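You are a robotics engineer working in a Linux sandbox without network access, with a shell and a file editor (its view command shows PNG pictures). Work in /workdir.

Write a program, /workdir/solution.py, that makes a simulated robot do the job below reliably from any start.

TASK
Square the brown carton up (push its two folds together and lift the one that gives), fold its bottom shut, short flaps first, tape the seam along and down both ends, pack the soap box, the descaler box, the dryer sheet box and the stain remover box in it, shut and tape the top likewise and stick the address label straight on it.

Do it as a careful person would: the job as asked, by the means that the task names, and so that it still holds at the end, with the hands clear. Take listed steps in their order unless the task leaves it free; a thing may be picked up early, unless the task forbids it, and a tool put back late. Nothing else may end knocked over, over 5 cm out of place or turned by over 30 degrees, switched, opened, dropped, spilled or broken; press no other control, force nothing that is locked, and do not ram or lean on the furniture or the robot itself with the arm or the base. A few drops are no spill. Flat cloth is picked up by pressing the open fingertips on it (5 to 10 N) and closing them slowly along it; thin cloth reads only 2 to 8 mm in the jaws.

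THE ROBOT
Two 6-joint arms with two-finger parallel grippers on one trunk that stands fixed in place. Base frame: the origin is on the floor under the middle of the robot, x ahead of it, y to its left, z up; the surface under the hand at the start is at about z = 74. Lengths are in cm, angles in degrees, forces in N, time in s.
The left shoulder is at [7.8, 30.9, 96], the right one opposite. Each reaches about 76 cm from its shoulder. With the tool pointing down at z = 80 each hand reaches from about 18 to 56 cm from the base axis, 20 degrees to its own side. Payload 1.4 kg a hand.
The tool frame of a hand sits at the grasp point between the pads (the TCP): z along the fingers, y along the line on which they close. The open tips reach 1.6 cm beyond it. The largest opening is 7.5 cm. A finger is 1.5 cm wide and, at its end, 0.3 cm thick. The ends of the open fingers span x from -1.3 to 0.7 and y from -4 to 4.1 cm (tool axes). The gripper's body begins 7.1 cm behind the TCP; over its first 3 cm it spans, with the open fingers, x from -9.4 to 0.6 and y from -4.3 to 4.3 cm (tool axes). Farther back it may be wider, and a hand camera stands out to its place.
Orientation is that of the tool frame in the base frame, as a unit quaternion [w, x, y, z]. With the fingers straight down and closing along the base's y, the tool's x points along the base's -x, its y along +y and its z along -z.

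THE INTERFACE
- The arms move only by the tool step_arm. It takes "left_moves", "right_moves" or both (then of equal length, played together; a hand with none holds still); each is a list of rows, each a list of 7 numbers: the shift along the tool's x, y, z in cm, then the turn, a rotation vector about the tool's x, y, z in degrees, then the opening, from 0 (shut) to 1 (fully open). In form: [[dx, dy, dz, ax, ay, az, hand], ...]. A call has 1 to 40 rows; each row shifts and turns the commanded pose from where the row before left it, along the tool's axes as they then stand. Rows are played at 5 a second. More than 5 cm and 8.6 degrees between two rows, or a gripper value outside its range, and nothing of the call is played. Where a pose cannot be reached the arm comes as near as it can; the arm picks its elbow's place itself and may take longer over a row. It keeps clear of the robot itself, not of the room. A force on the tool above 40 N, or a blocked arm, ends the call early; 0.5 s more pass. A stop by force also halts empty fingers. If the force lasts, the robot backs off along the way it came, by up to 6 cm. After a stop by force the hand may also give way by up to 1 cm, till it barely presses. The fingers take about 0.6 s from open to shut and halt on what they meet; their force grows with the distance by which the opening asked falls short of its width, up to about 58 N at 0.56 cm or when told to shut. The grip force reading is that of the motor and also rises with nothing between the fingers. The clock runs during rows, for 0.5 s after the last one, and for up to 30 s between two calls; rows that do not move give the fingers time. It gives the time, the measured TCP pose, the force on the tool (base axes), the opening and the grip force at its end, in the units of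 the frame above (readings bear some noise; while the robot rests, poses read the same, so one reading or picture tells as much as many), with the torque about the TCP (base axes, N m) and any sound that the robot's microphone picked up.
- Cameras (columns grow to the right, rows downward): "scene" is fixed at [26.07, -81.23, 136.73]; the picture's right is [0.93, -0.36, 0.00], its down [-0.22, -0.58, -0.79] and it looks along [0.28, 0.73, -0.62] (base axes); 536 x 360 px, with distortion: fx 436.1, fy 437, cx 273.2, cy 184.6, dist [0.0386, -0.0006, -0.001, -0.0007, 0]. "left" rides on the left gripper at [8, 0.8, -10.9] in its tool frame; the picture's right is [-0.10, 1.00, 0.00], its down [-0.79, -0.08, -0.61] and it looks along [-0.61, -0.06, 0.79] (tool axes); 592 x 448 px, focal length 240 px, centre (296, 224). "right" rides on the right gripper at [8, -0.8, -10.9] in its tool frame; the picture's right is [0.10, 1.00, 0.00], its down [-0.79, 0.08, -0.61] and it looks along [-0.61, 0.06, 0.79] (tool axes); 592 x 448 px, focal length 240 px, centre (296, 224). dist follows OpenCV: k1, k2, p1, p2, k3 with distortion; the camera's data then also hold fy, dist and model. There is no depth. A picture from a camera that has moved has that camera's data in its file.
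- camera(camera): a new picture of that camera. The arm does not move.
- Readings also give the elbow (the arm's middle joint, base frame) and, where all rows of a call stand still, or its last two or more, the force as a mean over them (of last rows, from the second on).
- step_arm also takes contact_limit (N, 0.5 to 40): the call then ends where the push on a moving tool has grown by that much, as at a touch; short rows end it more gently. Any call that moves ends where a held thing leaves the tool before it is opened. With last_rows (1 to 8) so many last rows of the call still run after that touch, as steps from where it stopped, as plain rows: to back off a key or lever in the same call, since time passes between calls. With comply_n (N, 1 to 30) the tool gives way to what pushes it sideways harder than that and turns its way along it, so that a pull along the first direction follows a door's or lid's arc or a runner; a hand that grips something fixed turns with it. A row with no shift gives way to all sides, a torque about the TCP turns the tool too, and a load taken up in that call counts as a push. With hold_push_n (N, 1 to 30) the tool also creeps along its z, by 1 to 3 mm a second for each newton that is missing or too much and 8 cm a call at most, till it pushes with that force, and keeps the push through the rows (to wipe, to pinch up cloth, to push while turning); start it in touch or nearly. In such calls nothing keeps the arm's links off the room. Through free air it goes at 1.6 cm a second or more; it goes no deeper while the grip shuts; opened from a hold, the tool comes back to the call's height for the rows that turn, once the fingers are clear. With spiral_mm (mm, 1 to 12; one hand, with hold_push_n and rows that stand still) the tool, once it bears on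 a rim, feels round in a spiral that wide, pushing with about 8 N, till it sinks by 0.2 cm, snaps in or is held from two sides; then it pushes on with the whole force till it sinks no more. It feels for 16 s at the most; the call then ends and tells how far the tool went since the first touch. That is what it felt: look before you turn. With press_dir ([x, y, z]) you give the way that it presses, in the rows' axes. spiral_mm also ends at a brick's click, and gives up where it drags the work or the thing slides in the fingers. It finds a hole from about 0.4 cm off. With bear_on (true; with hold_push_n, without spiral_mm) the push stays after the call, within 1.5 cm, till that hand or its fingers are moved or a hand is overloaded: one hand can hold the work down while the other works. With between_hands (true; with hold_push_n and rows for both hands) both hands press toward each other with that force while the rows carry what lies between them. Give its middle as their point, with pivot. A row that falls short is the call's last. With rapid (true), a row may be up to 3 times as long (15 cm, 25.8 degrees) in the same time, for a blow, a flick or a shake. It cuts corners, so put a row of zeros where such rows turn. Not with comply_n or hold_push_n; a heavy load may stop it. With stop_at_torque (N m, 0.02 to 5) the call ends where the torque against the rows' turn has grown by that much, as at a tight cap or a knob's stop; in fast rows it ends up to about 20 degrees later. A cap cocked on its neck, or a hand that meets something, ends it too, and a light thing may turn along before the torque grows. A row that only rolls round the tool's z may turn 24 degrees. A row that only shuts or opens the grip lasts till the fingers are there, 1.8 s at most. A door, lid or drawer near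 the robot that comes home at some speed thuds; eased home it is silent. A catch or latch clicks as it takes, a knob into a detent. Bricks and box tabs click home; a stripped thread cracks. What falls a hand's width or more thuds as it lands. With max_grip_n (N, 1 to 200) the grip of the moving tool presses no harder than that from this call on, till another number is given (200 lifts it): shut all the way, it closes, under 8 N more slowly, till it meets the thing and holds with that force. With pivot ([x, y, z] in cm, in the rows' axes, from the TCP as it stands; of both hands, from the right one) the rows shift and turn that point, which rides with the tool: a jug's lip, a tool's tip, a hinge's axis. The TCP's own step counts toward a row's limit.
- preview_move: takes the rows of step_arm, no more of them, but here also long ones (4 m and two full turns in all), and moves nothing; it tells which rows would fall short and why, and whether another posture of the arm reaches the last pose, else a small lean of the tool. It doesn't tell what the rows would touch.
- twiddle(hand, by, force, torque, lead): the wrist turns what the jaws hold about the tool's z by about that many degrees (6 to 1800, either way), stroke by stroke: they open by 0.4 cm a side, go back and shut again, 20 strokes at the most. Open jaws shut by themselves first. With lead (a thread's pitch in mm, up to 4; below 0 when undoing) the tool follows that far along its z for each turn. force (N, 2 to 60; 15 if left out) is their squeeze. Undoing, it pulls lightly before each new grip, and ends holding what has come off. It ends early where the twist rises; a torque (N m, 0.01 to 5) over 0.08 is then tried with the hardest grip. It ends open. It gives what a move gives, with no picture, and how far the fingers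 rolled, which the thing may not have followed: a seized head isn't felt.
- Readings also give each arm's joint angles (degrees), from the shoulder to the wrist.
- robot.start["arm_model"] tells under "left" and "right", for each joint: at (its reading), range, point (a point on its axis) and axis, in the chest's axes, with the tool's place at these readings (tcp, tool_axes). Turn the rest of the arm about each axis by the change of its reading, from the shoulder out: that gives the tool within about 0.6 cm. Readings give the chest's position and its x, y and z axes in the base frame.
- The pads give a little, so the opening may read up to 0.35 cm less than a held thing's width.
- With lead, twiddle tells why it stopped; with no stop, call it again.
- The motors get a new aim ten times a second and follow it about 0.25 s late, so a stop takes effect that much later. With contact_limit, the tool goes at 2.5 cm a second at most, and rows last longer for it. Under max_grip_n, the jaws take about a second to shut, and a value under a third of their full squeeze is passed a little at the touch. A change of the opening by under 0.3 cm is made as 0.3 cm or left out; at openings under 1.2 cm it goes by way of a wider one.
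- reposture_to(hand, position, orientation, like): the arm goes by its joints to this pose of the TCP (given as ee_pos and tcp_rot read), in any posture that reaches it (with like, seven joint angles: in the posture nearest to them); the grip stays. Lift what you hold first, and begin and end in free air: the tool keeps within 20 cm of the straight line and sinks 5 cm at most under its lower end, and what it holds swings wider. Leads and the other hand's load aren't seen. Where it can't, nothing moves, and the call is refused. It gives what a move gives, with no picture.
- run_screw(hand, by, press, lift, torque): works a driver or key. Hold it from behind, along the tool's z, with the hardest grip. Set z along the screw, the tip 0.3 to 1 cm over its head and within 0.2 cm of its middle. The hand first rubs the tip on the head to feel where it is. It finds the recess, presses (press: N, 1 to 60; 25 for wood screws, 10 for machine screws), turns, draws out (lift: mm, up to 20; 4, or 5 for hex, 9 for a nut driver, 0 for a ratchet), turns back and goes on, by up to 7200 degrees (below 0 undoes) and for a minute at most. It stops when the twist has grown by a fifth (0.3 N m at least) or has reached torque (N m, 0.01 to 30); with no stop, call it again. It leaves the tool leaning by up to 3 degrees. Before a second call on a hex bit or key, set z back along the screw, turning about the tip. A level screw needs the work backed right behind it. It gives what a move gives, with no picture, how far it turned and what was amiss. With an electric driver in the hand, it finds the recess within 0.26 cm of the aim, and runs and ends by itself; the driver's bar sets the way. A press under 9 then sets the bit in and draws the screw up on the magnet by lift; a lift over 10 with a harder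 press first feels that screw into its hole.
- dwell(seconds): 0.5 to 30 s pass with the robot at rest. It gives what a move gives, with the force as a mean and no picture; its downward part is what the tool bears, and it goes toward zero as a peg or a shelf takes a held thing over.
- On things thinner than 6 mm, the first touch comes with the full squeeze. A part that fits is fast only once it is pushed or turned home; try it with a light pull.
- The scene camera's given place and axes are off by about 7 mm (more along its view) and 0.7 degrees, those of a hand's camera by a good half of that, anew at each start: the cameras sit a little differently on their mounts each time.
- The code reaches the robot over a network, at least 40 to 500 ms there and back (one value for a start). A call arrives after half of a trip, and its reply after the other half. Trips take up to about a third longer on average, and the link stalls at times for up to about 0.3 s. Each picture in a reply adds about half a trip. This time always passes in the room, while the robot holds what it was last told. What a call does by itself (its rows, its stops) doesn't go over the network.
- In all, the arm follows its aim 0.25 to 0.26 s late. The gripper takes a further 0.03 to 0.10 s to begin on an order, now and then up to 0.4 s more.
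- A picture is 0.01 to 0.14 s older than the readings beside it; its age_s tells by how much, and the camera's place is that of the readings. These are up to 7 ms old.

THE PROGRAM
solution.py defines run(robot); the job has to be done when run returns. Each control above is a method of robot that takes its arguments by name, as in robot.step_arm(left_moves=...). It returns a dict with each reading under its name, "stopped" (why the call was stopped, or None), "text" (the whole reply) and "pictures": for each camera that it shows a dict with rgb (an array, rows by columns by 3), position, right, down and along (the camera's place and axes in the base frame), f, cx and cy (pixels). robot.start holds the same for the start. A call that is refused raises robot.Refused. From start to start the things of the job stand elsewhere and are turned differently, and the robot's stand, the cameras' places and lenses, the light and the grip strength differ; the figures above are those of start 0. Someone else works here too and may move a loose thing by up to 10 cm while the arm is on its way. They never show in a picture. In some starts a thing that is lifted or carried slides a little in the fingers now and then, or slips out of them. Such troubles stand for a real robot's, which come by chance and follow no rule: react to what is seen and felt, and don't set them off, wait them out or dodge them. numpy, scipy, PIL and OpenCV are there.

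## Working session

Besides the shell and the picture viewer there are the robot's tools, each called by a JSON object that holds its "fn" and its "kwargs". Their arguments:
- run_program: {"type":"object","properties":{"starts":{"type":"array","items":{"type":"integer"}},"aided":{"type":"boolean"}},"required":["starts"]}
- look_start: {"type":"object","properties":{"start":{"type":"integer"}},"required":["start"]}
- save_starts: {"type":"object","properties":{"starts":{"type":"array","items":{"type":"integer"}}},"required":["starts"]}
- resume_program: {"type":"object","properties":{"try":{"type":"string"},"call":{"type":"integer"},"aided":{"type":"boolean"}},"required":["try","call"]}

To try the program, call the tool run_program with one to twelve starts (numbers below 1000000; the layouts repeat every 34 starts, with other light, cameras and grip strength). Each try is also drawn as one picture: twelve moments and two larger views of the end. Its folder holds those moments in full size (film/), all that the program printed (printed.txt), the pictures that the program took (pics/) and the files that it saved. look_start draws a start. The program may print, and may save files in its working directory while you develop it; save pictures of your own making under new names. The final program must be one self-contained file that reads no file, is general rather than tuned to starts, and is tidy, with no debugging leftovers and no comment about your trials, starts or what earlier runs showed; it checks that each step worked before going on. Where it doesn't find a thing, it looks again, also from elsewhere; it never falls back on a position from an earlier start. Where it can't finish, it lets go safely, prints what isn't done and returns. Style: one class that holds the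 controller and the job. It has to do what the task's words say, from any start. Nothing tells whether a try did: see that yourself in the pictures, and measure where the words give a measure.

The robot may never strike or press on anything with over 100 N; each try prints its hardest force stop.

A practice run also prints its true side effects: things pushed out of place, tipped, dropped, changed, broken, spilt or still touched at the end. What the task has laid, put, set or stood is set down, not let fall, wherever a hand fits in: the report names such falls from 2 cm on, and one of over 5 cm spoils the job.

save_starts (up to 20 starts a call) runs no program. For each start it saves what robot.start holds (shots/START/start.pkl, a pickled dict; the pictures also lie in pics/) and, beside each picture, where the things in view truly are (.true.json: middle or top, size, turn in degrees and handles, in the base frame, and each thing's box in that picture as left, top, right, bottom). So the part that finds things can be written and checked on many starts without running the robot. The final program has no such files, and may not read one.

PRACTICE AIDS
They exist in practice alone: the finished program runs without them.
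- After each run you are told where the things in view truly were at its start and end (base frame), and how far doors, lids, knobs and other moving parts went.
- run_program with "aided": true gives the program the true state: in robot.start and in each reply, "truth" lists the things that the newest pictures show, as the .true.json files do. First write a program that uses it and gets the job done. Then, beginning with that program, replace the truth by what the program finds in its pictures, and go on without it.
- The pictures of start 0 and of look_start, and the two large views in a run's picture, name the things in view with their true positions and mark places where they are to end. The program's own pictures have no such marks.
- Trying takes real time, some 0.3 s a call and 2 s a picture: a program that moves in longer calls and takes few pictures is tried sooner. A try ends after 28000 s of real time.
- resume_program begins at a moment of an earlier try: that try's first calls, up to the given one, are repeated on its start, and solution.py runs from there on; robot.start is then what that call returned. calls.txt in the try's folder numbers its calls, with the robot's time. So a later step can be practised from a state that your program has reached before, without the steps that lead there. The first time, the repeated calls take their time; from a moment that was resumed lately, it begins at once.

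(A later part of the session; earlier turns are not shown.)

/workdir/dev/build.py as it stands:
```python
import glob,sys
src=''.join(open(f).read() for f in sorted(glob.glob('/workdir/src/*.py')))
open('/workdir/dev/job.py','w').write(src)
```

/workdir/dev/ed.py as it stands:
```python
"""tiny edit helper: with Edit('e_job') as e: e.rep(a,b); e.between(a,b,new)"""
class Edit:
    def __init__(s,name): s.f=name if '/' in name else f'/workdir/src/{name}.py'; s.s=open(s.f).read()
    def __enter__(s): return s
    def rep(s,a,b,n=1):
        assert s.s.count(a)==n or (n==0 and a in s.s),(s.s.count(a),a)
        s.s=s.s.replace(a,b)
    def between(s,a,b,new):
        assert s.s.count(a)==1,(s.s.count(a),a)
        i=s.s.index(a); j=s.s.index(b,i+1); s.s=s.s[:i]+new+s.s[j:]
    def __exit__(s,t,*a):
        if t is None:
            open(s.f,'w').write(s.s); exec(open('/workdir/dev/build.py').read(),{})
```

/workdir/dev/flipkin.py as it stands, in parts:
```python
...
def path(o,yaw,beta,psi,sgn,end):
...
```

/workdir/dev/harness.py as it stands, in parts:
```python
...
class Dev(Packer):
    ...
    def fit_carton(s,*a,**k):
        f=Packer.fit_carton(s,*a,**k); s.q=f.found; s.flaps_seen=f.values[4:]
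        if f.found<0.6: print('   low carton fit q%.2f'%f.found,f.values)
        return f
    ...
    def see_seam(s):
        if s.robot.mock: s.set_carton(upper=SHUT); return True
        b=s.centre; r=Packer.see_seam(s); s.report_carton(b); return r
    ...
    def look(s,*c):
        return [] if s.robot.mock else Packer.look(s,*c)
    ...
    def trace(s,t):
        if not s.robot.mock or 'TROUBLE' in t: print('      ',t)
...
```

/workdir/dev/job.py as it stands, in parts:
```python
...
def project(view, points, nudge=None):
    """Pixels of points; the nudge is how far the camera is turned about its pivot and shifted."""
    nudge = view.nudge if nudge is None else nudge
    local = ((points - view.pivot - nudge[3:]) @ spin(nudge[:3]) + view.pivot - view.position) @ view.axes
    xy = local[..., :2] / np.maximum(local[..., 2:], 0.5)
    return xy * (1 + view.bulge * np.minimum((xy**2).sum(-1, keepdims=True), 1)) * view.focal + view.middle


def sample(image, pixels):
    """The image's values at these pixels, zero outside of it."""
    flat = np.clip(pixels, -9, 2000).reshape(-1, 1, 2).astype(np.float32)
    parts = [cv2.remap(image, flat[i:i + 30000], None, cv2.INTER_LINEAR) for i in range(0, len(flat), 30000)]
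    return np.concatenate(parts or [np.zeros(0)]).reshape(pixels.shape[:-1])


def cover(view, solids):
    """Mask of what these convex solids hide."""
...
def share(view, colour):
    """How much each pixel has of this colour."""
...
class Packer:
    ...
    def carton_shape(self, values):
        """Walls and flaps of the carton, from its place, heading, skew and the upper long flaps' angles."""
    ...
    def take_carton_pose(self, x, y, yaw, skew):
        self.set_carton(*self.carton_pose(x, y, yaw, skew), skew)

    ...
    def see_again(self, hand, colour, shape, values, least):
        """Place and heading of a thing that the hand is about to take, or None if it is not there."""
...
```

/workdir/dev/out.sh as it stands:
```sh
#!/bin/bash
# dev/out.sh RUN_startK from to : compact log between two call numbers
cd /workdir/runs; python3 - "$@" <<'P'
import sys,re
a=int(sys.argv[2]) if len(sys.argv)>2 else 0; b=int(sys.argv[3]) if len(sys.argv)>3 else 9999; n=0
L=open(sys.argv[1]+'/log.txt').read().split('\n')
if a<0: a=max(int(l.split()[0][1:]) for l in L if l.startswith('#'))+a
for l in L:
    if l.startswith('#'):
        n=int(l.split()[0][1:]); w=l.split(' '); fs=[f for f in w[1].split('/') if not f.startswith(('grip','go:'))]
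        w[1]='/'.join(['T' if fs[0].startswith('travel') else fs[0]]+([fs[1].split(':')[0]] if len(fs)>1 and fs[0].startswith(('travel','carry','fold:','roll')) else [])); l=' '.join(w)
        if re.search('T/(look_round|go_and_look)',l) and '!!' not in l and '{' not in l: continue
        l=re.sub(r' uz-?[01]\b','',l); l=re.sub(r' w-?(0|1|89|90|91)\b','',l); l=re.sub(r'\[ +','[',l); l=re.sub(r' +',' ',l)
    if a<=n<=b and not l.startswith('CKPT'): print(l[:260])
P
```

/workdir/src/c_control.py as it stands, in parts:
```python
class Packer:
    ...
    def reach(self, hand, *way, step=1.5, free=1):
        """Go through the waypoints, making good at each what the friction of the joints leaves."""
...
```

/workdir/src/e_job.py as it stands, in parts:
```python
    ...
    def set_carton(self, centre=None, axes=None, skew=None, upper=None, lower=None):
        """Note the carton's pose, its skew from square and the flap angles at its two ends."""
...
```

View /workdir/tmp/m.png

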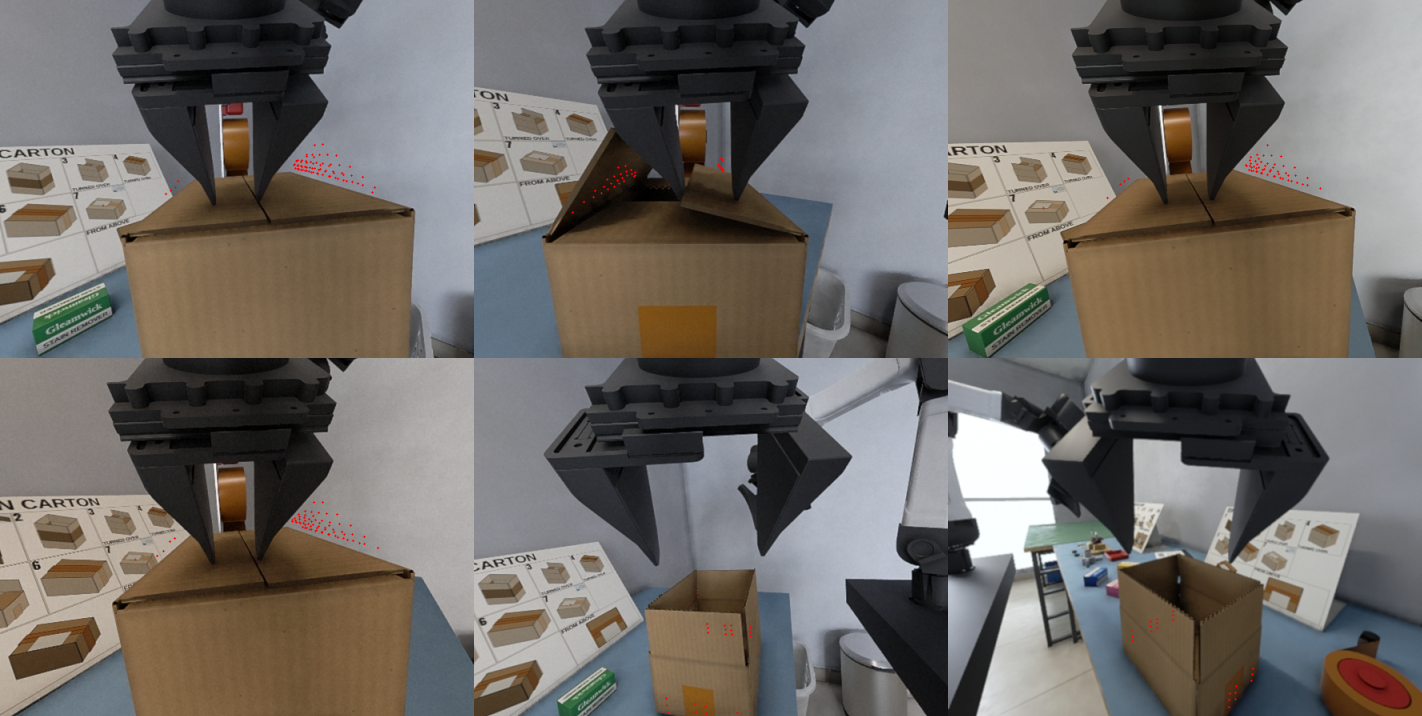

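```bash
cd /workdir; export OMP_NUM_THREADS=1 OPENBLAS_NUM_THREADS=1; python - <<'E'
import sys; sys.path.insert(0,'/workdir/dev')
from ed import Edit
with Edit('d_vision') as e:
    e.between("    def see_seam(self):","    def see_again(",'''    def see_seam(self):
        """Whether both long flaps lie flat under the left hand: no card shows where they would stand."""
        fit = self.fit_carton(self.look(LEFT, 'scene'), 2, flaps=[(90, 90), (40, 75), (75, 46)])
        if fit.found > 0.55:
            self.take_carton_pose(*fit.values[:4])
        view, standing = fit.views[0], False
        beside = view.open * (1 - cv2.dilate(cover(view, self.carton_shape((*fit.values[:4], 90, 90))), np.ones((9, 9))))
        for side in (-1, 1):
            pixels = project(view, vec(*[self.at(u, side * (HALF_SHORT - r * sin(a)), LID + r * cos(a))
                                         for a in (46, 54) for u in range(-4, 11) for r in range(1, 7)]))
            card = sample(np.float32(share(view, 'carton')), pixels)[sample(beside, pixels) > 0.9]
            standing |= card.sum() > 0.75 * len(card) + 1
        self.set_carton(upper=TENT if standing else SHUT)
        return not standing

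''')
    e.rep("results.append((fit.found + 0.15 * sum(legs), fit,","results.append((fit.found + 0.15 * (sum(legs) + (not results)), fit,")
    e.rep("shares.append(round(taped.mean(), 2))","shares.append(taped.mean())")
    e.rep("""                self.trace(f'lies {pitch} {ends[0][0]} q{fit.found:.2f} {legs}')
                if results[-1][0] > 0.95:""","""                self.trace(f'lies {pitch} {ends[0][0]} q{fit.found:.2f} {vec(*legs)}')
                if results[-1][0] > 1.05:""")
with Edit('e_job') as e:
    e.rep("self.trace(f'tape {shares}')","self.trace(f'tape {vec(*shares)}')")
    e.rep("""            if self.upper != SHUT:
                self.reach(LEFT, (self.at(6, -1.7, 8),), (self.at(6, -1.7, 5.7),), (self.at(6, 0.5, 5),), step=1.2)
""","""            self.reach(LEFT, (self.at(6, -1.7, 8),), (self.at(6, -1.7, 5.7),), (self.at(6, 0.5, 5),), step=1.2)
""")
E
cat solution.py
```

```text
import sys; sys.path.insert(0,'/workdir/dev')
from harness import *
def run(robot):
    p=Dev(robot)
    stages(p,ALL)
```

{"fn": "run_program", "kwargs": {"starts": [3,16,8,22,7,0], "aided": true}}

```text
start 3: the program ran to its end; ended at 420 s after 249 calls; force stops 0; side effects: none; picture: runs/074_start3/film.png
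truly, at the start (base frame, cm): brown carton middle [42.4, -1.5, 74.2], turned -90.0 degrees; soap box middle [29.6, 16.2, 75.6], turned 169.0 degrees; brown carton inside top [37.9, -1.5, 81.8], turned -90.0 degrees; descaler box middle [44.7, 35.2, 76.1], turned 68.0 degrees; dryer sheet box middle [46.5, 22.9, 75.8], turned 116.0 degrees; stain remover box middle [57.9, 13.4, 75.8], turned -13.0 degrees; address label middle [56.9, 25.5, 81.5], turned -90.0 degrees; brown carton back bottom flap middle [33.5, -16.5, 75.1], turned to 0.0 degrees (shut 90.0, open 0.0); brown carton front bottom flap middle [33.5, -1.5, 74.2], turned to 0.0 degrees (shut 90.0, open 0.0); brown carton left bottom flap middle [33.9, 1.5, 74.8], turned to 0.0 degrees (shut 90.0, open 0.0); brown carton right bottom flap middle [33.9, -19.5, 74.4], turned to -0.0 degrees (shut 90.0, open 0.0); brown carton back wall middle [42.4, -16.5, 75.1], turned to 178.0 degrees (shut 90.0, open 0.0); brown carton left wall middle [42.4, 1.5, 74.8], turned to 2.0 degrees (shut 90.0, open 0.0); brown carton right wall middle [42.4, -19.5, 74.4], turned to 2.0 degrees (shut 90.0, open 0.0); brown carton back top flap middle [51.3, -16.5, 75.1], turned to 0.0 degrees (shut 90.0, open 0.0); brown carton front top flap middle [51.3, -1.5, 74.2], turned to 0.0 degrees (shut 90.0, open 0.0)
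truly, at the end (base frame, cm): brown carton middle [21.9, -4.1, 86.6], turned -68.0 degrees; stain remover box middle [57.9, 13.4, 75.8], turned -13.0 degrees; address label middle [56.9, 25.5, 81.5], turned -90.0 degrees; brown carton front bottom flap middle [24.7, -3.0, 94.1], turned to 50.5 degrees (shut 90.0, open 0.0); brown carton back bottom flap middle [36.6, 1.1, 95.5], turned to -3.3 degrees (shut 90.0, open 0.0); brown carton right bottom flap middle [31.9, -7.9, 91.7], turned to 85.0 degrees (shut 90.0, open 0.0); brown carton left bottom flap middle [26.5, 4.8, 91.4], turned to 88.7 degrees (shut 90.0, open 0.0); brown carton back wall middle [36.4, 1.0, 86.6], turned to 92.6 degrees (shut 90.0, open 0.0); brown carton right wall middle [33.2, -11.4, 86.6], turned to 87.4 degrees (shut 90.0, open 0.0); brown carton front top flap middle [22.0, -4.1, 77.8], turned to 1.3 degrees (shut 90.0, open 0.0); brown carton back top flap middle [36.4, 1.0, 77.8], turned to 1.2 degrees (shut 90.0, open 0.0); brown carton right top flap middle [33.2, -11.4, 78.2], turned to 0.4 degrees (shut 90.0, open 0.0); red tape gun middle [50.4, -42.1, 76.9], turned 47.0 degrees
truly, parts that move: brown carton back bottom flap turns from 90 (shut) to 0 (open) degrees: 0 at the start, -13.5 to 65.8 on the way, -3.3 at the end; brown carton front bottom flap turns from 90 (shut) to 0 (open) degrees: 0 at the start, -2.3 to 90.4 on the way, 50.5 at the end; brown carton left bottom flap turns from 90 (shut) to 0 (open) degrees: 0 at the start, -0.1 to 137.9 on the way, 88.7 at the end; brown carton right bottom flap turns from 90 (shut) to 0 (open) degrees: -0 at the start, -0 to 111.3 on the way, 85 at the end; brown carton back wall turns from 90 (shut) to 0 (open) degrees: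 178 at the start, 45 to 178 on the way, 92.6 at the end; brown carton left wall turns from 90 (shut) to 0 (open) degrees: 2 at the start, 2 to 135 on the way, 87.4 at the end; brown carton right wall turns from 90 (shut) to 0 (open) degrees: 2 at the start, 2 to 135 on the way, 87.4 at the end; brown carton back top flap turns from 90 (shut) to 0 (open) degrees: 0 at the start, -9.2 to 4.9 on the way, 1.2 at the end
FAILED tape the carton is not standing as it should

start 16: the program ran to its end; ended at 488 s after 260 calls; force stops 0; side effects: none; picture: runs/074_start16/film.png
truly, at the start (base frame, cm): brown carton middle [44.5, -6.7, 74.2], turned -117.0 degrees; soap box middle [42.7, 13.0, 75.6], turned 82.0 degrees; brown carton inside top [40.5, -4.7, 81.8], turned -117.0 degrees; descaler box middle [38.8, 26.7, 76.1], turned 29.0 degrees; dryer sheet box middle [59.0, 9.3, 75.8], turned 103.0 degrees; stain remover box middle [63.9, -8.3, 75.8], turned -77.0 degrees; address label middle [50.2, 27.6, 81.5], turned -104.0 degrees; label feeder middle [52.7, 27.0, 77.7], turned -104.0 degrees; brown carton left bottom flap middle [38.3, -0.2, 74.8], turned to 0.0 degrees (shut 90.0, open 0.0); brown carton front bottom flap middle [36.6, -2.7, 74.2], turned to 0.0 degrees (shut 90.0, open 0.0); brown carton right wall middle [36.3, -22.8, 74.4], turned to 2.0 degrees (shut 90.0, open 0.0); red tape gun middle [51.0, -44.9, 76.9], turned 24.0 degrees; brown carton right top flap middle [43.9, -26.6, 74.4], turned to -0.0 degrees (shut 90.0, open 0.0); brown carton right bottom flap middle [28.8, -18.9, 74.4], turned to -0.0 degrees (shut 90.0, open 0.0); brown carton left wall middle [45.9, -4.0, 74.8], turned to 2.0 degrees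 (shut 90.0, open 0.0); brown carton back wall middle [37.7, -20.1, 75.1], turned to 178.0 degrees (shut 90.0, open 0.0)
truly, at the end (base frame, cm): brown carton middle [42.8, -24.1, 84.8], turned 131.0 degrees; soap box middle [43.3, 14.5, 75.6], turned 80.0 degrees; brown carton inside top [41.2, -15.4, 85.1], turned 131.0 degrees; descaler box middle [38.8, 26.7, 76.1], turned 29.0 degrees; dryer sheet box middle [38.6, 36.8, 75.8], turned 179.0 degrees; stain remover box middle [64.0, -8.2, 75.8], turned -78.0 degrees; address label middle [50.2, 27.6, 81.5], turned -104.0 degrees; brown carton left top flap middle [31.6, -24.1, 95.5], turned to 1.2 degrees (shut 90.0, open 0.0); brown carton left wall middle [38.0, -18.5, 95.5], turned to 88.2 degrees (shut 90.0, open 0.0); brown carton front top flap middle [36.1, -29.9, 84.8], turned to 1.3 degrees (shut 90.0, open 0.0); brown carton back wall middle [32.8, -12.5, 84.9], turned to 91.8 degrees (shut 90.0, open 0.0); brown carton back top flap middle [26.1, -18.3, 84.9], turned to 0.4 degrees (shut 90.0, open 0.0); brown carton back bottom flap middle [40.0, -7.3, 84.8], turned to 11.5 degrees (shut 90.0, open 0.0); brown carton left bottom flap middle [41.7, -15.4, 91.7], turned to 88.1 degrees (shut 90.0, open 0.0); brown carton right top flap middle [31.2, -23.6, 74.2], turned to 1.0 degrees (shut 90.0, open 0.0); brown carton front bottom flap middle [47.0, -17.0, 84.9], turned to 44.4 degrees (shut 90.0, open 0.0)
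truly, parts that move: brown carton left bottom flap turns from 90 (shut) to 0 (open) degrees: 0 at the start, -0.8 to 123.7 on the way, 88.1 at the end; brown carton front bottom flap turns from 90 (shut) to 0 (open) degrees: 0 at the start, -2.4 to 90.3 on the way, 44.4 at the end; brown carton right wall turns from 90 (shut) to 0 (open) degrees: 2 at the start, 2 to 135 on the way, 88.2 at the end; brown carton right top flap turns from 90 (shut) to 0 (open) degrees: -0 at the start, -0 to 1 on the way, 1 at the end; brown carton right bottom flap turns from 90 (shut) to 0 (open) degrees: -0 at the start, -0 to 122.3 on the way, 87.6 at the end; brown carton left wall turns from 90 (shut) to 0 (open) degrees: 2 at the start, 2 to 135 on the way, 88.2 at the end; brown carton back wall turns from 90 (shut) to 0 (open) degrees: 178 at the start, 45 to 178 on the way, 91.8 at the end; brown carton back bottom flap turns from 90 (shut) to 0 (open) degrees: 0 at the start, -2.4 to 64.9 on the way, 11.5 at the end
FAILED tape the carton is not standing as it should

start 8: the program ran to its end; ended at 224 s after 113 calls; force stops 3, the hardest at 40 N; side effects: none; picture: runs/074_start8/film.png
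truly, at the start (base frame, cm): brown carton middle [42.9, -9.0, 74.2], turned -62.0 degrees; soap box middle [52.6, 30.5, 75.6], turned 129.0 degrees; brown carton inside top [39.0, -11.1, 81.8], turned -62.0 degrees; descaler box middle [39.1, 27.6, 76.1], turned -132.0 degrees; dryer sheet box middle [44.3, 13.9, 75.8], turned -144.0 degrees; stain remover box middle [62.4, -6.6, 75.8], turned 93.0 degrees; address label middle [66.0, 19.8, 81.5], turned -112.0 degrees; pump housing middle [42.5, 51.0, 77.2], turned -90.0 degrees; brown carton back bottom flap middle [42.1, -26.4, 75.1], turned to 0.0 degrees (shut 90.0, open 0.0); brown carton right bottom flap middle [43.9, -28.8, 74.4], turned to -0.0 degrees (shut 90.0, open 0.0); red tape gun middle [55.4, -46.5, 76.9], turned 22.0 degrees; pump gasket middle [49.9, 71.0, 81.3], turned -90.0 degrees; scrap tray middle [54.4, 52.0, 75.2], turned -90.0 degrees; brown carton back wall middle [50.0, -22.2, 75.1], turned to 178.0 degrees (shut 90.0, open 0.0); brown carton front bottom flap middle [35.1, -13.1, 74.2], turned to 0.0 degrees (shut 90.0, open 0.0); brown carton left bottom flap middle [34.0, -10.3, 74.8], turned to 0.0 degrees (shut 90.0, open 0.0)
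truly, at the end (base frame, cm): brown carton middle [40.1, -8.3, 74.2], turned -60.0 degrees; soap box middle [52.6, 30.5, 75.6], turned 129.0 degrees; descaler box middle [39.1, 27.6, 76.1], turned -132.0 degrees; dryer sheet box middle [44.3, 13.9, 75.8], turned -144.0 degrees; stain remover box middle [62.4, -6.6, 75.8], turned 93.0 degrees; address label middle [66.0, 19.8, 81.5], turned -112.0 degrees; brown carton left wall middle [35.1, 0.4, 81.9], turned to 85.2 degrees (shut 90.0, open 0.0); brown carton left bottom flap middle [27.7, -3.8, 81.9], turned to 0.1 degrees (shut 90.0, open 0.0); brown carton left top flap middle [42.5, 4.6, 81.9], turned to 1.1 degrees (shut 90.0, open 0.0); brown carton back bottom flap middle [33.0, -13.8, 89.5], turned to 0.2 degrees (shut 90.0, open 0.0); brown carton back wall middle [40.7, -9.4, 89.5], turned to 94.8 degrees (shut 90.0, open 0.0); brown carton front bottom flap middle [32.4, -12.7, 74.2], turned to 0.4 degrees (shut 90.0, open 0.0); brown carton front top flap middle [47.8, -3.8, 74.2], turned to 0.3 degrees (shut 90.0, open 0.0); brown carton right bottom flap middle [38.4, -22.3, 81.8], turned to 0.1 degrees (shut 90.0, open 0.0); brown carton back top flap middle [48.4, -4.9, 89.5], turned to -0.1 degrees (shut 90.0, open 0.0); brown carton right wall middle [45.7, -18.1, 81.8], turned to 85.2 degrees (shut 90.0, open 0.0)
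truly, parts that move: brown carton back bottom flap turns from 90 (shut) to 0 (open) degrees: 0 at the start, 0 to 0.3 on the way, 0.2 at the end; brown carton right bottom flap turns from 90 (shut) to 0 (open) degrees: -0 at the start, -0 to 0.2 on the way, 0.1 at the end; brown carton back wall turns from 90 (shut) to 0 (open) degrees: 178 at the start, 45 to 178 on the way, 94.8 at the end; brown carton front bottom flap turns from 90 (shut) to 0 (open) degrees: 0 at the start, 0 to 0.4 on the way, 0.4 at the end; brown carton left bottom flap turns from 90 (shut) to 0 (open) degrees: 0 at the start, 0 to 0.1 on the way, 0.1 at the end; brown carton left wall turns from 90 (shut) to 0 (open) degrees: 2 at the start, 2 to 135 on the way, 85.2 at the end; brown carton left top flap turns from 90 (shut) to 0 (open) degrees: 0 at the start, 0 to 3.1 on the way, 1.1 at the end; brown carton front top flap turns from 90 (shut) to 0 (open) degrees: 0 at the start, 0 to 0.4 on the way, 0.3 at the end
FAILED bring_to_work_spot the right arm was stopped on its way

start 22: the program ran to its end; ended at 217 s after 128 calls; force stops 0; side effects: parcel back bottom is still touched; parcel right bottom is still touched; picture: runs/074_start22/film.png
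truly, at the start (base frame, cm): brown carton middle [49.8, -14.7, 74.2], turned -87.0 degrees; soap box middle [40.0, 23.3, 75.6], turned -100.0 degrees; brown carton inside top [45.4, -14.9, 81.8], turned -87.0 degrees; descaler box middle [56.0, 4.8, 76.1], turned 112.0 degrees; dryer sheet box middle [42.9, 5.3, 75.8], turned 142.0 degrees; stain remover box middle [68.8, -19.2, 75.8], turned -118.0 degrees; address label middle [72.8, 7.4, 81.5], turned -65.0 degrees; brown carton front bottom flap middle [41.0, -15.1, 74.2], turned to 0.0 degrees (shut 90.0, open 0.0); brown carton left bottom flap middle [41.2, -12.0, 74.8], turned to 0.0 degrees (shut 90.0, open 0.0); brown carton back bottom flap middle [41.6, -30.0, 75.1], turned to 0.0 degrees (shut 90.0, open 0.0); pump housing middle [47.5, 41.0, 77.2], turned -90.0 degrees; brown carton left wall middle [49.7, -11.6, 74.8], turned to 2.0 degrees (shut 90.0, open 0.0); brown carton back wall middle [50.5, -29.6, 75.1], turned to 178.0 degrees (shut 90.0, open 0.0); brown carton left top flap middle [58.2, -11.3, 74.8], turned to 0.0 degrees (shut 90.0, open 0.0); brown carton front top flap middle [58.7, -14.3, 74.2], turned to 0.0 degrees (shut 90.0, open 0.0); brown carton back top flap middle [59.4, -29.2, 75.1], turned to 0.0 degrees (shut 90.0, open 0.0)
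truly, at the end (base frame, cm): brown carton middle [38.0, -4.4, 86.6], turned -91.0 degrees; soap box middle [40.0, 23.3, 75.6], turned -100.0 degrees; brown carton inside top [45.7, -4.6, 91.1], turned -91.0 degrees; descaler box middle [55.8, 19.9, 76.1], turned 120.0 degrees; dryer sheet box middle [47.0, 12.4, 75.8], turned -151.0 degrees; stain remover box middle [68.8, -19.2, 75.8], turned -118.0 degrees; address label middle [72.8, 7.4, 81.5], turned -65.0 degrees; brown carton right bottom flap middle [45.5, -15.5, 95.1], turned to 11.3 degrees (shut 90.0, open 0.0); brown carton back bottom flap middle [53.2, -6.8, 95.5], turned to 0.9 degrees (shut 90.0, open 0.0); brown carton right wall middle [45.4, -16.3, 86.6], turned to 82.1 degrees (shut 90.0, open 0.0); brown carton left bottom flap middle [45.4, 1.8, 93.1], turned to 61.5 degrees (shut 90.0, open 0.0); brown carton back wall middle [53.2, -6.8, 86.6], turned to 97.9 degrees (shut 90.0, open 0.0); brown carton left wall middle [45.9, 5.1, 86.6], turned to 82.1 degrees (shut 90.0, open 0.0); brown carton front bottom flap middle [37.4, -4.4, 95.5], turned to -10.3 degrees (shut 90.0, open 0.0); brown carton right top flap middle [45.4, -16.2, 78.2], turned to 0.5 degrees (shut 90.0, open 0.0); brown carton back top flap middle [53.1, -6.8, 77.8], turned to 1.8 degrees (shut 90.0, open 0.0)
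truly, parts that move: brown carton front bottom flap turns from 90 (shut) to 0 (open) degrees: 0 at the start, -10.3 to 0.6 on the way, -10.3 at the end; brown carton left bottom flap turns from 90 (shut) to 0 (open) degrees: 0 at the start, 0 to 117.4 on the way, 61.5 at the end; brown carton back bottom flap turns from 90 (shut) to 0 (open) degrees: 0 at the start, -4.9 to 4.8 on the way, 0.9 at the end; brown carton left wall turns from 90 (shut) to 0 (open) degrees: 2 at the start, 2 to 135 on the way, 82.1 at the end; brown carton back wall turns from 90 (shut) to 0 (open) degrees: 178 at the start, 45 to 178 on the way, 97.9 at the end; brown carton left top flap turns from 90 (shut) to 0 (open) degrees: 0 at the start, 0 to 2 on the way, 0.4 at the end; brown carton front top flap turns from 90 (shut) to 0 (open) degrees: 0 at the start, 0 to 1.4 on the way, 1.1 at the end; brown carton back top flap turns from 90 (shut) to 0 (open) degrees: 0 at the start, -0.8 to 1.8 on the way, 1.8 at the end
FAILED fold_flaps the right flap stuck

start 7: the program ran to its end; ended at 264 s after 160 calls; force stops 0; side effects: parcel back bottom is still touched; parcel front bottom is still touched; picture: runs/074_start7/film.png
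truly, at the start (base frame, cm): brown carton middle [37.4, -11.5, 74.2], turned -90.0 degrees; soap box middle [35.1, 4.5, 75.6], turned -27.0 degrees; brown carton inside top [32.9, -11.5, 81.8], turned -90.0 degrees; descaler box middle [23.8, 4.6, 76.1], turned -94.0 degrees; dryer sheet box middle [41.5, 18.4, 75.8], turned -179.0 degrees; stain remover box middle [54.8, -13.0, 75.8], turned 73.0 degrees; address label middle [51.9, 15.5, 81.5], turned -90.0 degrees; pump housing middle [32.5, 46.0, 77.2], turned -90.0 degrees; brown carton front bottom flap middle [28.5, -11.5, 74.2], turned to 0.0 degrees (shut 90.0, open 0.0); brown carton left bottom flap middle [28.9, -8.5, 74.8], turned to 0.0 degrees (shut 90.0, open 0.0); brown carton back bottom flap middle [28.5, -26.5, 75.1], turned to 0.0 degrees (shut 90.0, open 0.0); brown carton left wall middle [37.4, -8.5, 74.8], turned to 2.0 degrees (shut 90.0, open 0.0); brown carton back wall middle [37.4, -26.5, 75.1], turned to 178.0 degrees (shut 90.0, open 0.0); brown carton right bottom flap middle [28.9, -29.5, 74.4], turned to -0.0 degrees (shut 90.0, open 0.0); brown carton right wall middle [37.4, -29.5, 74.4], turned to 2.0 degrees (shut 90.0, open 0.0); brown carton left top flap middle [45.9, -8.5, 74.8], turned to 0.0 degrees (shut 90.0, open 0.0)
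truly, at the end (base frame, cm): brown carton middle [32.0, -12.9, 86.6], turned -87.0 degrees; soap box middle [29.9, 22.3, 75.6], turned 61.0 degrees; brown carton inside top [39.7, -12.4, 91.1], turned -87.0 degrees; descaler box middle [23.5, 6.5, 76.1], turned -88.0 degrees; dryer sheet box middle [41.5, 18.4, 75.8], turned -179.0 degrees; stain remover box middle [50.5, 28.2, 75.8], turned 177.0 degrees; address label middle [51.9, 15.5, 81.5], turned -90.0 degrees; brown carton front bottom flap middle [35.8, -12.7, 91.7], turned to 90.3 degrees (shut 90.0, open 0.0); brown carton left bottom flap middle [39.3, -5.5, 91.3], turned to 90.0 degrees (shut 90.0, open 0.0); brown carton back bottom flap middle [44.7, -12.1, 94.4], turned to 44.1 degrees (shut 90.0, open 0.0); brown carton left wall middle [39.1, -1.7, 86.6], turned to 90.2 degrees (shut 90.0, open 0.0); brown carton right bottom flap middle [40.1, -19.3, 91.3], turned to 90.0 degrees (shut 90.0, open 0.0); brown carton back wall middle [47.4, -11.9, 86.6], turned to 89.8 degrees (shut 90.0, open 0.0); brown carton right wall middle [40.3, -23.1, 86.6], turned to 90.2 degrees (shut 90.0, open 0.0); brown carton front top flap middle [31.9, -12.9, 77.8], turned to -1.7 degrees (shut 90.0, open 0.0); brown carton left top flap middle [39.1, -1.8, 78.2], turned to 1.1 degrees (shut 90.0, open 0.0)
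truly, parts that move: brown carton front bottom flap turns from 90 (shut) to 0 (open) degrees: 0 at the start, -2.8 to 90.3 on the way, 90.3 at the end; brown carton left bottom flap turns from 90 (shut) to 0 (open) degrees: 0 at the start, 0 to 123.7 on the way, 90 at the end; brown carton back bottom flap turns from 90 (shut) to 0 (open) degrees: 0 at the start, -4.1 to 64.7 on the way, 44.1 at the end; brown carton left wall turns from 90 (shut) to 0 (open) degrees: 2 at the start, 2 to 135 on the way, 90.2 at the end; brown carton back wall turns from 90 (shut) to 0 (open) degrees: 178 at the start, 45 to 178 on the way, 89.8 at the end; brown carton right bottom flap turns from 90 (shut) to 0 (open) degrees: -0 at the start, -0 to 124.9 on the way, 90 at the end; brown carton right wall turns from 90 (shut) to 0 (open) degrees: 2 at the start, 2 to 135 on the way, 90.2 at the end; brown carton left top flap turns from 90 (shut) to 0 (open) degrees: 0 at the start, 0 to 1.8 on the way, 1.1 at the end
FAILED fold_flaps the near flap stuck

start 0: the program ran to its end; ended at 317 s after 178 calls; force stops 0; side effects: parcel back bottom is still touched; parcel right bottom is still touched; picture: runs/074_start0/film.png
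truly, at the start (base frame, cm): brown carton middle [52.2, -19.9, 74.2], turned -90.0 degrees; soap box middle [41.6, 1.5, 75.6], turned 46.0 degrees; brown carton inside top [47.8, -19.9, 81.8], turned -90.0 degrees; descaler box middle [49.3, 18.7, 76.1], turned -100.0 degrees; dryer sheet box middle [51.9, 5.2, 75.8], turned -90.0 degrees; stain remover box middle [53.4, -5.3, 75.8], turned 174.0 degrees; address label middle [62.2, 14.0, 81.5], turned -75.0 degrees; pump housing middle [42.5, 41.0, 77.2], turned -90.0 degrees; brown carton left bottom flap middle [43.7, -16.9, 74.8], turned to 0.0 degrees (shut 90.0, open 0.0); brown carton front bottom flap middle [43.3, -19.9, 74.2], turned to 0.0 degrees (shut 90.0, open 0.0); pump gasket middle [49.9, 61.0, 81.3], turned -90.0 degrees; scrap tray middle [54.4, 42.0, 75.2], turned -90.0 degrees; brown carton left wall middle [52.2, -16.9, 74.8], turned to 2.0 degrees (shut 90.0, open 0.0); brown carton back bottom flap middle [43.4, -34.9, 75.1], turned to 0.0 degrees (shut 90.0, open 0.0); brown carton right bottom flap middle [43.8, -37.9, 74.4], turned to -0.0 degrees (shut 90.0, open 0.0); brown carton back wall middle [52.3, -34.9, 75.1], turned to 178.0 degrees (shut 90.0, open 0.0)
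truly, at the end (base frame, cm): brown carton middle [32.2, -11.7, 86.6], turned -95.0 degrees; dryer sheet box middle [56.5, 27.9, 75.8], turned -31.0 degrees; stain remover box middle [53.5, 4.0, 75.8], turned 150.0 degrees; address label middle [62.2, 14.0, 81.5], turned -75.0 degrees; brown carton right bottom flap middle [39.3, -19.9, 92.8], turned to 67.6 degrees (shut 90.0, open 0.0); brown carton right wall middle [38.9, -23.4, 86.6], turned to 86.9 degrees (shut 90.0, open 0.0); brown carton back bottom flap middle [47.5, -13.9, 95.5], turned to -0.9 degrees (shut 90.0, open 0.0); brown carton left bottom flap middle [40.2, -5.7, 92.6], turned to 70.8 degrees (shut 90.0, open 0.0); brown carton front bottom flap middle [32.1, -11.7, 95.5], turned to -1.5 degrees (shut 90.0, open 0.0); brown carton left wall middle [40.7, -2.1, 86.6], turned to 86.9 degrees (shut 90.0, open 0.0); brown carton back wall middle [47.4, -13.9, 86.6], turned to 93.1 degrees (shut 90.0, open 0.0); brown carton right top flap middle [38.8, -23.4, 78.2], turned to -0.0 degrees (shut 90.0, open 0.0); brown carton left top flap middle [40.7, -2.1, 78.2], turned to 0.1 degrees (shut 90.0, open 0.0); brown carton front top flap middle [32.3, -11.7, 77.8], turned to 1.8 degrees (shut 90.0, open 0.0); brown carton back top flap middle [47.5, -13.9, 77.8], turned to -0.9 degrees (shut 90.0, open 0.0); label feeder middle [64.7, 14.7, 77.7], turned -75.0 degrees
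truly, parts that move: brown carton left bottom flap turns from 90 (shut) to 0 (open) degrees: 0 at the start, 0 to 134.3 on the way, 70.8 at the end; brown carton front bottom flap turns from 90 (shut) to 0 (open) degrees: 0 at the start, -1.8 to 0.3 on the way, -1.5 at the end; brown carton left wall turns from 90 (shut) to 0 (open) degrees: 2 at the start, 2 to 135 on the way, 86.9 at the end; brown carton back bottom flap turns from 90 (shut) to 0 (open) degrees: 0 at the start, -3.7 to 3.3 on the way, -0.9 at the end; brown carton right bottom flap turns from 90 (shut) to 0 (open) degrees: -0 at the start, -0 to 72.8 on the way, 67.6 at the end; brown carton back wall turns from 90 (shut) to 0 (open) degrees: 178 at the start, 45 to 178 on the way, 93.1 at the end; brown carton right wall turns from 90 (shut) to 0 (open) degrees: 2 at the start, 2 to 135 on the way, 86.9 at the end; brown carton right top flap turns from 90 (shut) to 0 (open) degrees: -0 at the start, -0 to -0 on the way, -0 at the end
FAILED fold_flaps the right flap stuck
```

```bash
cd /workdir; dev/out.sh 074_start3 108 175 | cut -c1-190
```

```text
#108 fold_far_flap:1173 L[43.8 -5.6 94.3] e2.4 F4 g0.27 C[39.2 -13.1 86.6] y90 sk-3 bB46 lB104 rB84 
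       tipped 47
#109 fold_far_flap:1180 R[37. -12.8 100.1] e0.3 F2 g0.00 C[39.2 -13.1 86.6] y90 sk-3 bB47 lB101 rB84 
#110 fold_near_flap:1199 L[43.2 -5.7 93.4] e2.6 F3 g0.27 R[30. -10.9 98.1] e0.3 F2 g0.00 C[39.2 -13.2 86.6] y90 sk-2 bB64 rB87 
#111 fold:1035/fold_near_flap L[42.9 -5.9 93.6] e2.3 F4 g0.27 R[32.2 -11. 97.6] e1.4 F5 g0.00 C[39.1 -13.2 86.7] y90 sk-2 bB65 fB12 rB87 
       fold t10 a12 r6.1 f3.6
#112 fold:1035/fold_near_flap L[43.5 -5.4 93.6] e2.6 F4 g0.27 R[32.7 -11.2 96.8] e1.6 F5 g0.00 C[39.8 -12.8 86.7] y91 sk-2 bB65 fB12 rB87 
       fold t22 a14 r5.3 f5.3
#113 fold:1035/fold_near_flap L[43.4 -5.6 93.6] e3.7 F6 g0.27 R[32.9 -11. 96.7] e2.2 F6 g0.00 C[39.9 -12.9 86.7] y91 sk-2 bB66 fB13 rB87 
       fold t24 a17 r5.3 f6.8
#114 fold:1035/fold_near_flap L[43.2 -5.7 93.6] e4.5 F7 g0.27 R[33.6 -11. 97.1] e2.1 F7 g0.00 C[39.7 -13. 86.7] y91 sk-2 bB66 fB21 rB87 
       fold t27 a24 r5.9 f7.4
#115 fold:1035/fold_near_flap L[43. -6. 93.7] e4.4 F7 g0.27 R[34.3 -11. 96.8] e1.7 F6 g0.00 C[39.5 -13.2 86.7] y91 sk-2 bB66 fB31 rB87 
       fold t34 a33 r6.0 f7.5
#116 fold:1035/fold_near_flap L[43.4 -6.1 94. ] e4.5 F6 g0.27 R[35.7 -11. 95.7] e1.4 F8 g0.00 C[39.6 -13.3 86.6] y92 sk-1 bB54 fB48 lB88 rB87 
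       fold t51 a51 r6.0 f7.6
#117 fold:1035/fold_near_flap L[43.9 -6. 94.5] e3.9 F3 g0.27 R[36.8 -10.9 94.2] e1.8 F7 g0.00 C[39.7 -13.3 86.6] y92 sk-0 bB44 bt3 fB69 lB88 rB88 
       fold t69 a68 r5.9 f7.8
#118 fold:1035/fold_near_flap L[44. -6. 94.5] e2.7 F3 g0.27 R[37.1 -10.9 92.4] e2.9 F9 g0.00 C[39.6 -13.3 86.6] y92 sk-0 bB44 bt3 
       fold t86 a86 r5.6 f7.8
#119 fold_near_flap:1202 L[44.7 -5.8 94.9] e0.4 F1 g0.27 R[30.9 -15.7 100. ] e0.3 F1 g0.00 C[39.8 -13.3 86.7] y91 sk-1 bB37 fB45 lB86 rB87 
== turn_for_taping
#120 T/turn_for_taping R[35.2 -39.6 99.3] e0.4 F2 g7.50 C[39.8 -13.3 86.7] y91 sk-0 bB37 fB44 lB86 rB87 
#121 turn_for_taping:1214 L[41.7 -10.7 94.9] e0.2 F2 g0.27 C[42.3 -19.9 86.6] y128 sk-0 bB37 fB44 lB86 rB87 
#122 turn_for_taping:1215 L[41.7 -10.7 94.9] e0.2 F2 g2.95 C[42.3 -19.9 86.6] y128 sk-0 bB37 fB44 lB86 rB87 
#123 turn_for_taping:1216 L[35.8 -2.1 98.7] e0.5 F3 g2.95 C[42.3 -19.8 86.6] y128 sk-0 bB37 fB44 lB86 rB87 
   saw carton: moved [-0.1 -0.1  0. ] err [-0.5 -0.  -0.2] yaw -0.3 skew -1.4 flaps [35.4 44.6] q0.93
== tape
#129 T/grasp_gun R[36.5 -44.7 83.4] e0.4 F1 g7.50 C[42.3 -19.9 86.6] y128 sk-0 bB37 fB44 lB86 rB87 
   saw gun moved [ 0.7 -0.8 -1.8] err [-0.  -0.   0.4] q0.79
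#132 reach:464 R[39.6 -44.5 79. ] e0.1 F1 g7.50 C[42.3 -19.9 86.6] y128 sk-0 bB37 fB44 lB86 rB87 
#133 reach:464 R[42.3 -44.1 75.1] e0.3 F1 g7.50 C[42.3 -19.9 86.6] y128 sk-0 bB37 fB44 lB86 rB87 
#134 grasp_gun:1241 R[42.4 -44.2 75.2] e0.3 F1 g2.18 C[42.3 -19.9 86.6] y128 sk-0 bB37 fB44 lB86 rB87 
#135 slide_gun:1264 R[46.2 -48. 75.5] e0.6 F1 g2.18 C[42.3 -19.9 86.6] y128 sk-0 bB37 fB44 lB86 
#136 release_gun:1246 R[46.2 -47.9 75.4] e0.5 F1 g7.46 C[42.3 -19.9 86.6] y128 sk-0 bB37 fB44 lB86 
#137 release_gun:1247 R[42. -52.1 83.2] e0.4 F2 g7.46 C[42.4 -19.8 86.6] y128 sk-0 bB37 fB44 lB86 rB87 
#138 T/grasp_gun R[44.7 -49.2 84.5] e0.2 F1 g7.46 C[42.4 -19.8 86.6] y128 sk-0 bB37 fB44 lB86 rB87 
   saw gun moved [0.1 0.2 0.6] err [-0.5  0.4  1.8] q0.88
#141 reach:464 R[46.1 -47.9 80. ] e0.4 F1 g7.46 C[42.3 -19.9 86.6] y128 sk-0 bB37 fB44 lB86 rB87 
#142 reach:464 R[47.3 -46.8 75.3] e0.5 F1 g7.46 C[42.3 -19.9 86.6] y128 sk-0 bB37 fB44 lB86 rB87 
#143 grasp_gun:1241 R[47.2 -46.8 75. ] e0.3 F1 g2.18 C[42.3 -19.9 86.6] y128 sk-0 bB37 fB44 lB86 rB87 
#144 take_gun:1299 R[47.1 -46.5 86.8] e2.6 F5 g2.18 C[42.3 -19.9 86.6] y128 sk-0 bB37 fB44 lB86 rB87 
#145 T/tape_seam R[56.3 -40. 108.4] e4.2 F5 g2.18 C[42.4 -19.8 86.6] y128 sk-0 bB37 fB44 lB86 rB87 
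#146 T/tape_seam R[53.8 -32.5 106. ] e3.2 F4 g2.18 C[42.4 -19.8 86.6] y128 sk-0 bB37 fB44 lB86 rB87 
#147 T/press_long_flaps L[39.1 -13.5 101.2] e0.3 F3 g7.50 C[42.4 -19.8 86.6] y128 sk-0 bB37 fB44 lB86 rB87 
#148 reach:464 L[39.7 -14. 99.4] e0.3 F1 g7.50 C[42.4 -19.8 86.6] y128 sk-0 bB37 fB44 lB86 rB87 
#149 reach:464 L[39.8 -14.1 97. ] e0.3 F1 g7.50 C[42.3 -19.9 86.6] y128 sk-0 bB37 fB43 lB86 rB87 
#150 reach:464 L[38.5 -15.7 96.6] e0.8 F1 g7.50 C[41.3 -21.4 86.6] y131 sk-0 bB38 fB43 lB86 rB87 
#151 reach:464 L[38.3 -15.5 96.5] e1.2 F2 g7.50 C[41.1 -21.4 86.6] y131 sk-0 bB38 fB43 lB86 rB87 
#152 reach:464 L[38.1 -15.4 96.2] e1.3 F2 g7.50 C[41. -21.5 86.6] y131 sk-0 bB38 fB43 lB86 rB86 
#153 press_long_flaps:1333 L[38.2 -14.7 94.1] e1.4 F1 g7.50 C[40.9 -21.4 86.6] y132 sk-0 bB38 fB43 lB86 rB86 
#154 press_long_flaps:1333 L[38.4 -14.3 92.6] e4.6 F6 g6.01 C[40.2 -22.1 86.6] y133 sk-0 bB37 fB43 rB86 
#155 press_long_flaps:1333 L[38.7 -14.1 92.1] e10.9 F19 g3.42 C[39.7 -22.6 86.6] y133 sk0 bB31 bt-7 fB43 lB92 rB86 
   low carton fit q0.48 [ 39.5 -22.3 133.5  -0.   33.   61.4]
   saw carton: moved [0. 0. 0.] err [ 2.2  2.7 -0.2] yaw -5.3 skew -1.8 flaps [33.  61.4] q0.48
#158 press_long_flaps:1337 L[37.8 -14.3 99.6] e0.6 F3 g7.48 C[39.1 -23.3 86.6] y133 sk1 bB29 fB43 lB87 rB86 
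#159 T/press_long_flaps L[39.2 -13.5 101.5] e0.5 F3 g7.48 C[39.1 -23.3 86.6] y133 sk1 bB29 fB43 lB87 rB86 
#160 reach:464 L[39.6 -14.1 99.5] e0.4 F1 g7.48 C[39.1 -23.3 86.6] y133 sk1 bB29 fB43 lB87 rB86 
#161 reach:464 L[39.7 -14. 96.9] e0.1 F1 g7.48 C[39.1 -23.3 86.6] y133 sk1 bB29 fB43 lB87 rB86 
#162 reach:464 L[38. -15.4 96.1] e0.2 F1 g7.48 C[39.1 -23.3 86.6] y133 sk1 bB29 fB43 lB87 rB86 
#163 press_long_flaps:1333 L[37.8 -14.1 93.2] e0.4 F1 g7.48 C[39.1 -23.3 86.6] y133 sk1 bB29 fB43 lB87 rB86 
#164 press_long_flaps:1333 L[37.7 -14.7 91.8] e3.8 F4 g5.96 C[39.4 -23.1 86.6] y133 sk1 bB29 fB43 lB106 rB86 
#165 press_long_flaps:1333 L[37.7 -13.9 90.2] e8.8 F17 g3.98 C[38.6 -22.4 86.7] y136 sk1 bB31 fB43 lB121 rB86 
   low carton fit q0.44 [ 38.4 -22.2 135.6  -0.1  31.4  62.7]
   saw carton: moved [0. 0. 0.] err [ 3.2  2.6 -0.3] yaw -8.1 skew -2.3 flaps [31.4 62.7] q0.44
#168 roll:1318/tape_seam R[51.5 -29.1 105.7] e3.5 F4 g2.18 C[38.7 -22.4 86.8] y136 sk1 bB31 fB43 lB121 rB86 
#169 roll:1318/tape_seam R[50.5 -27.8 105.6] e3.3 F7 g2.18 C[38.7 -22.4 86.8] y136 sk1 bB30 fB43 lB120 rB86 
#170 roll:1318/tape_seam R[49.7 -26.6 107.1] e3.0 F6 g2.18 C[38.7 -22.4 86.8] y136 sk1 bB30 fB43 lB120 rB86 
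#171 roll:1318/tape_seam R[48.9 -25.7 108.5] e2.8 F7 g2.18 C[38.7 -22.4 86.8] y136 sk1 bB30 fB43 lB120 rB86 
#172 roll:1318/tape_seam R[48.3 -25.8 108.7] e3.5 F4 g2.18 C[38.7 -22.4 86.8] y137 sk1 bB30 fB43 lB120 rB86 
#173 roll:1318/tape_seam R[47.7 -24.9 111.6] e4.4 F4 g2.18 C[38.7 -22.4 86.8] y137 sk1 bB30 fB43 lB120 rB86 
#174 roll:1318/tape_seam R[46.7 -23. 112.1] e4.0 F4 g2.18 C[38.7 -22.4 86.8] y136 sk1 bB30 fB43 lB120 rB86 
#175 roll:1318/tape_seam R[46.5 -22.9 112.1] e3.7 F4 g2.18 C[38.7 -22.4 86.8] y136 sk1 bB30 fB43 lB120 rB86 
```

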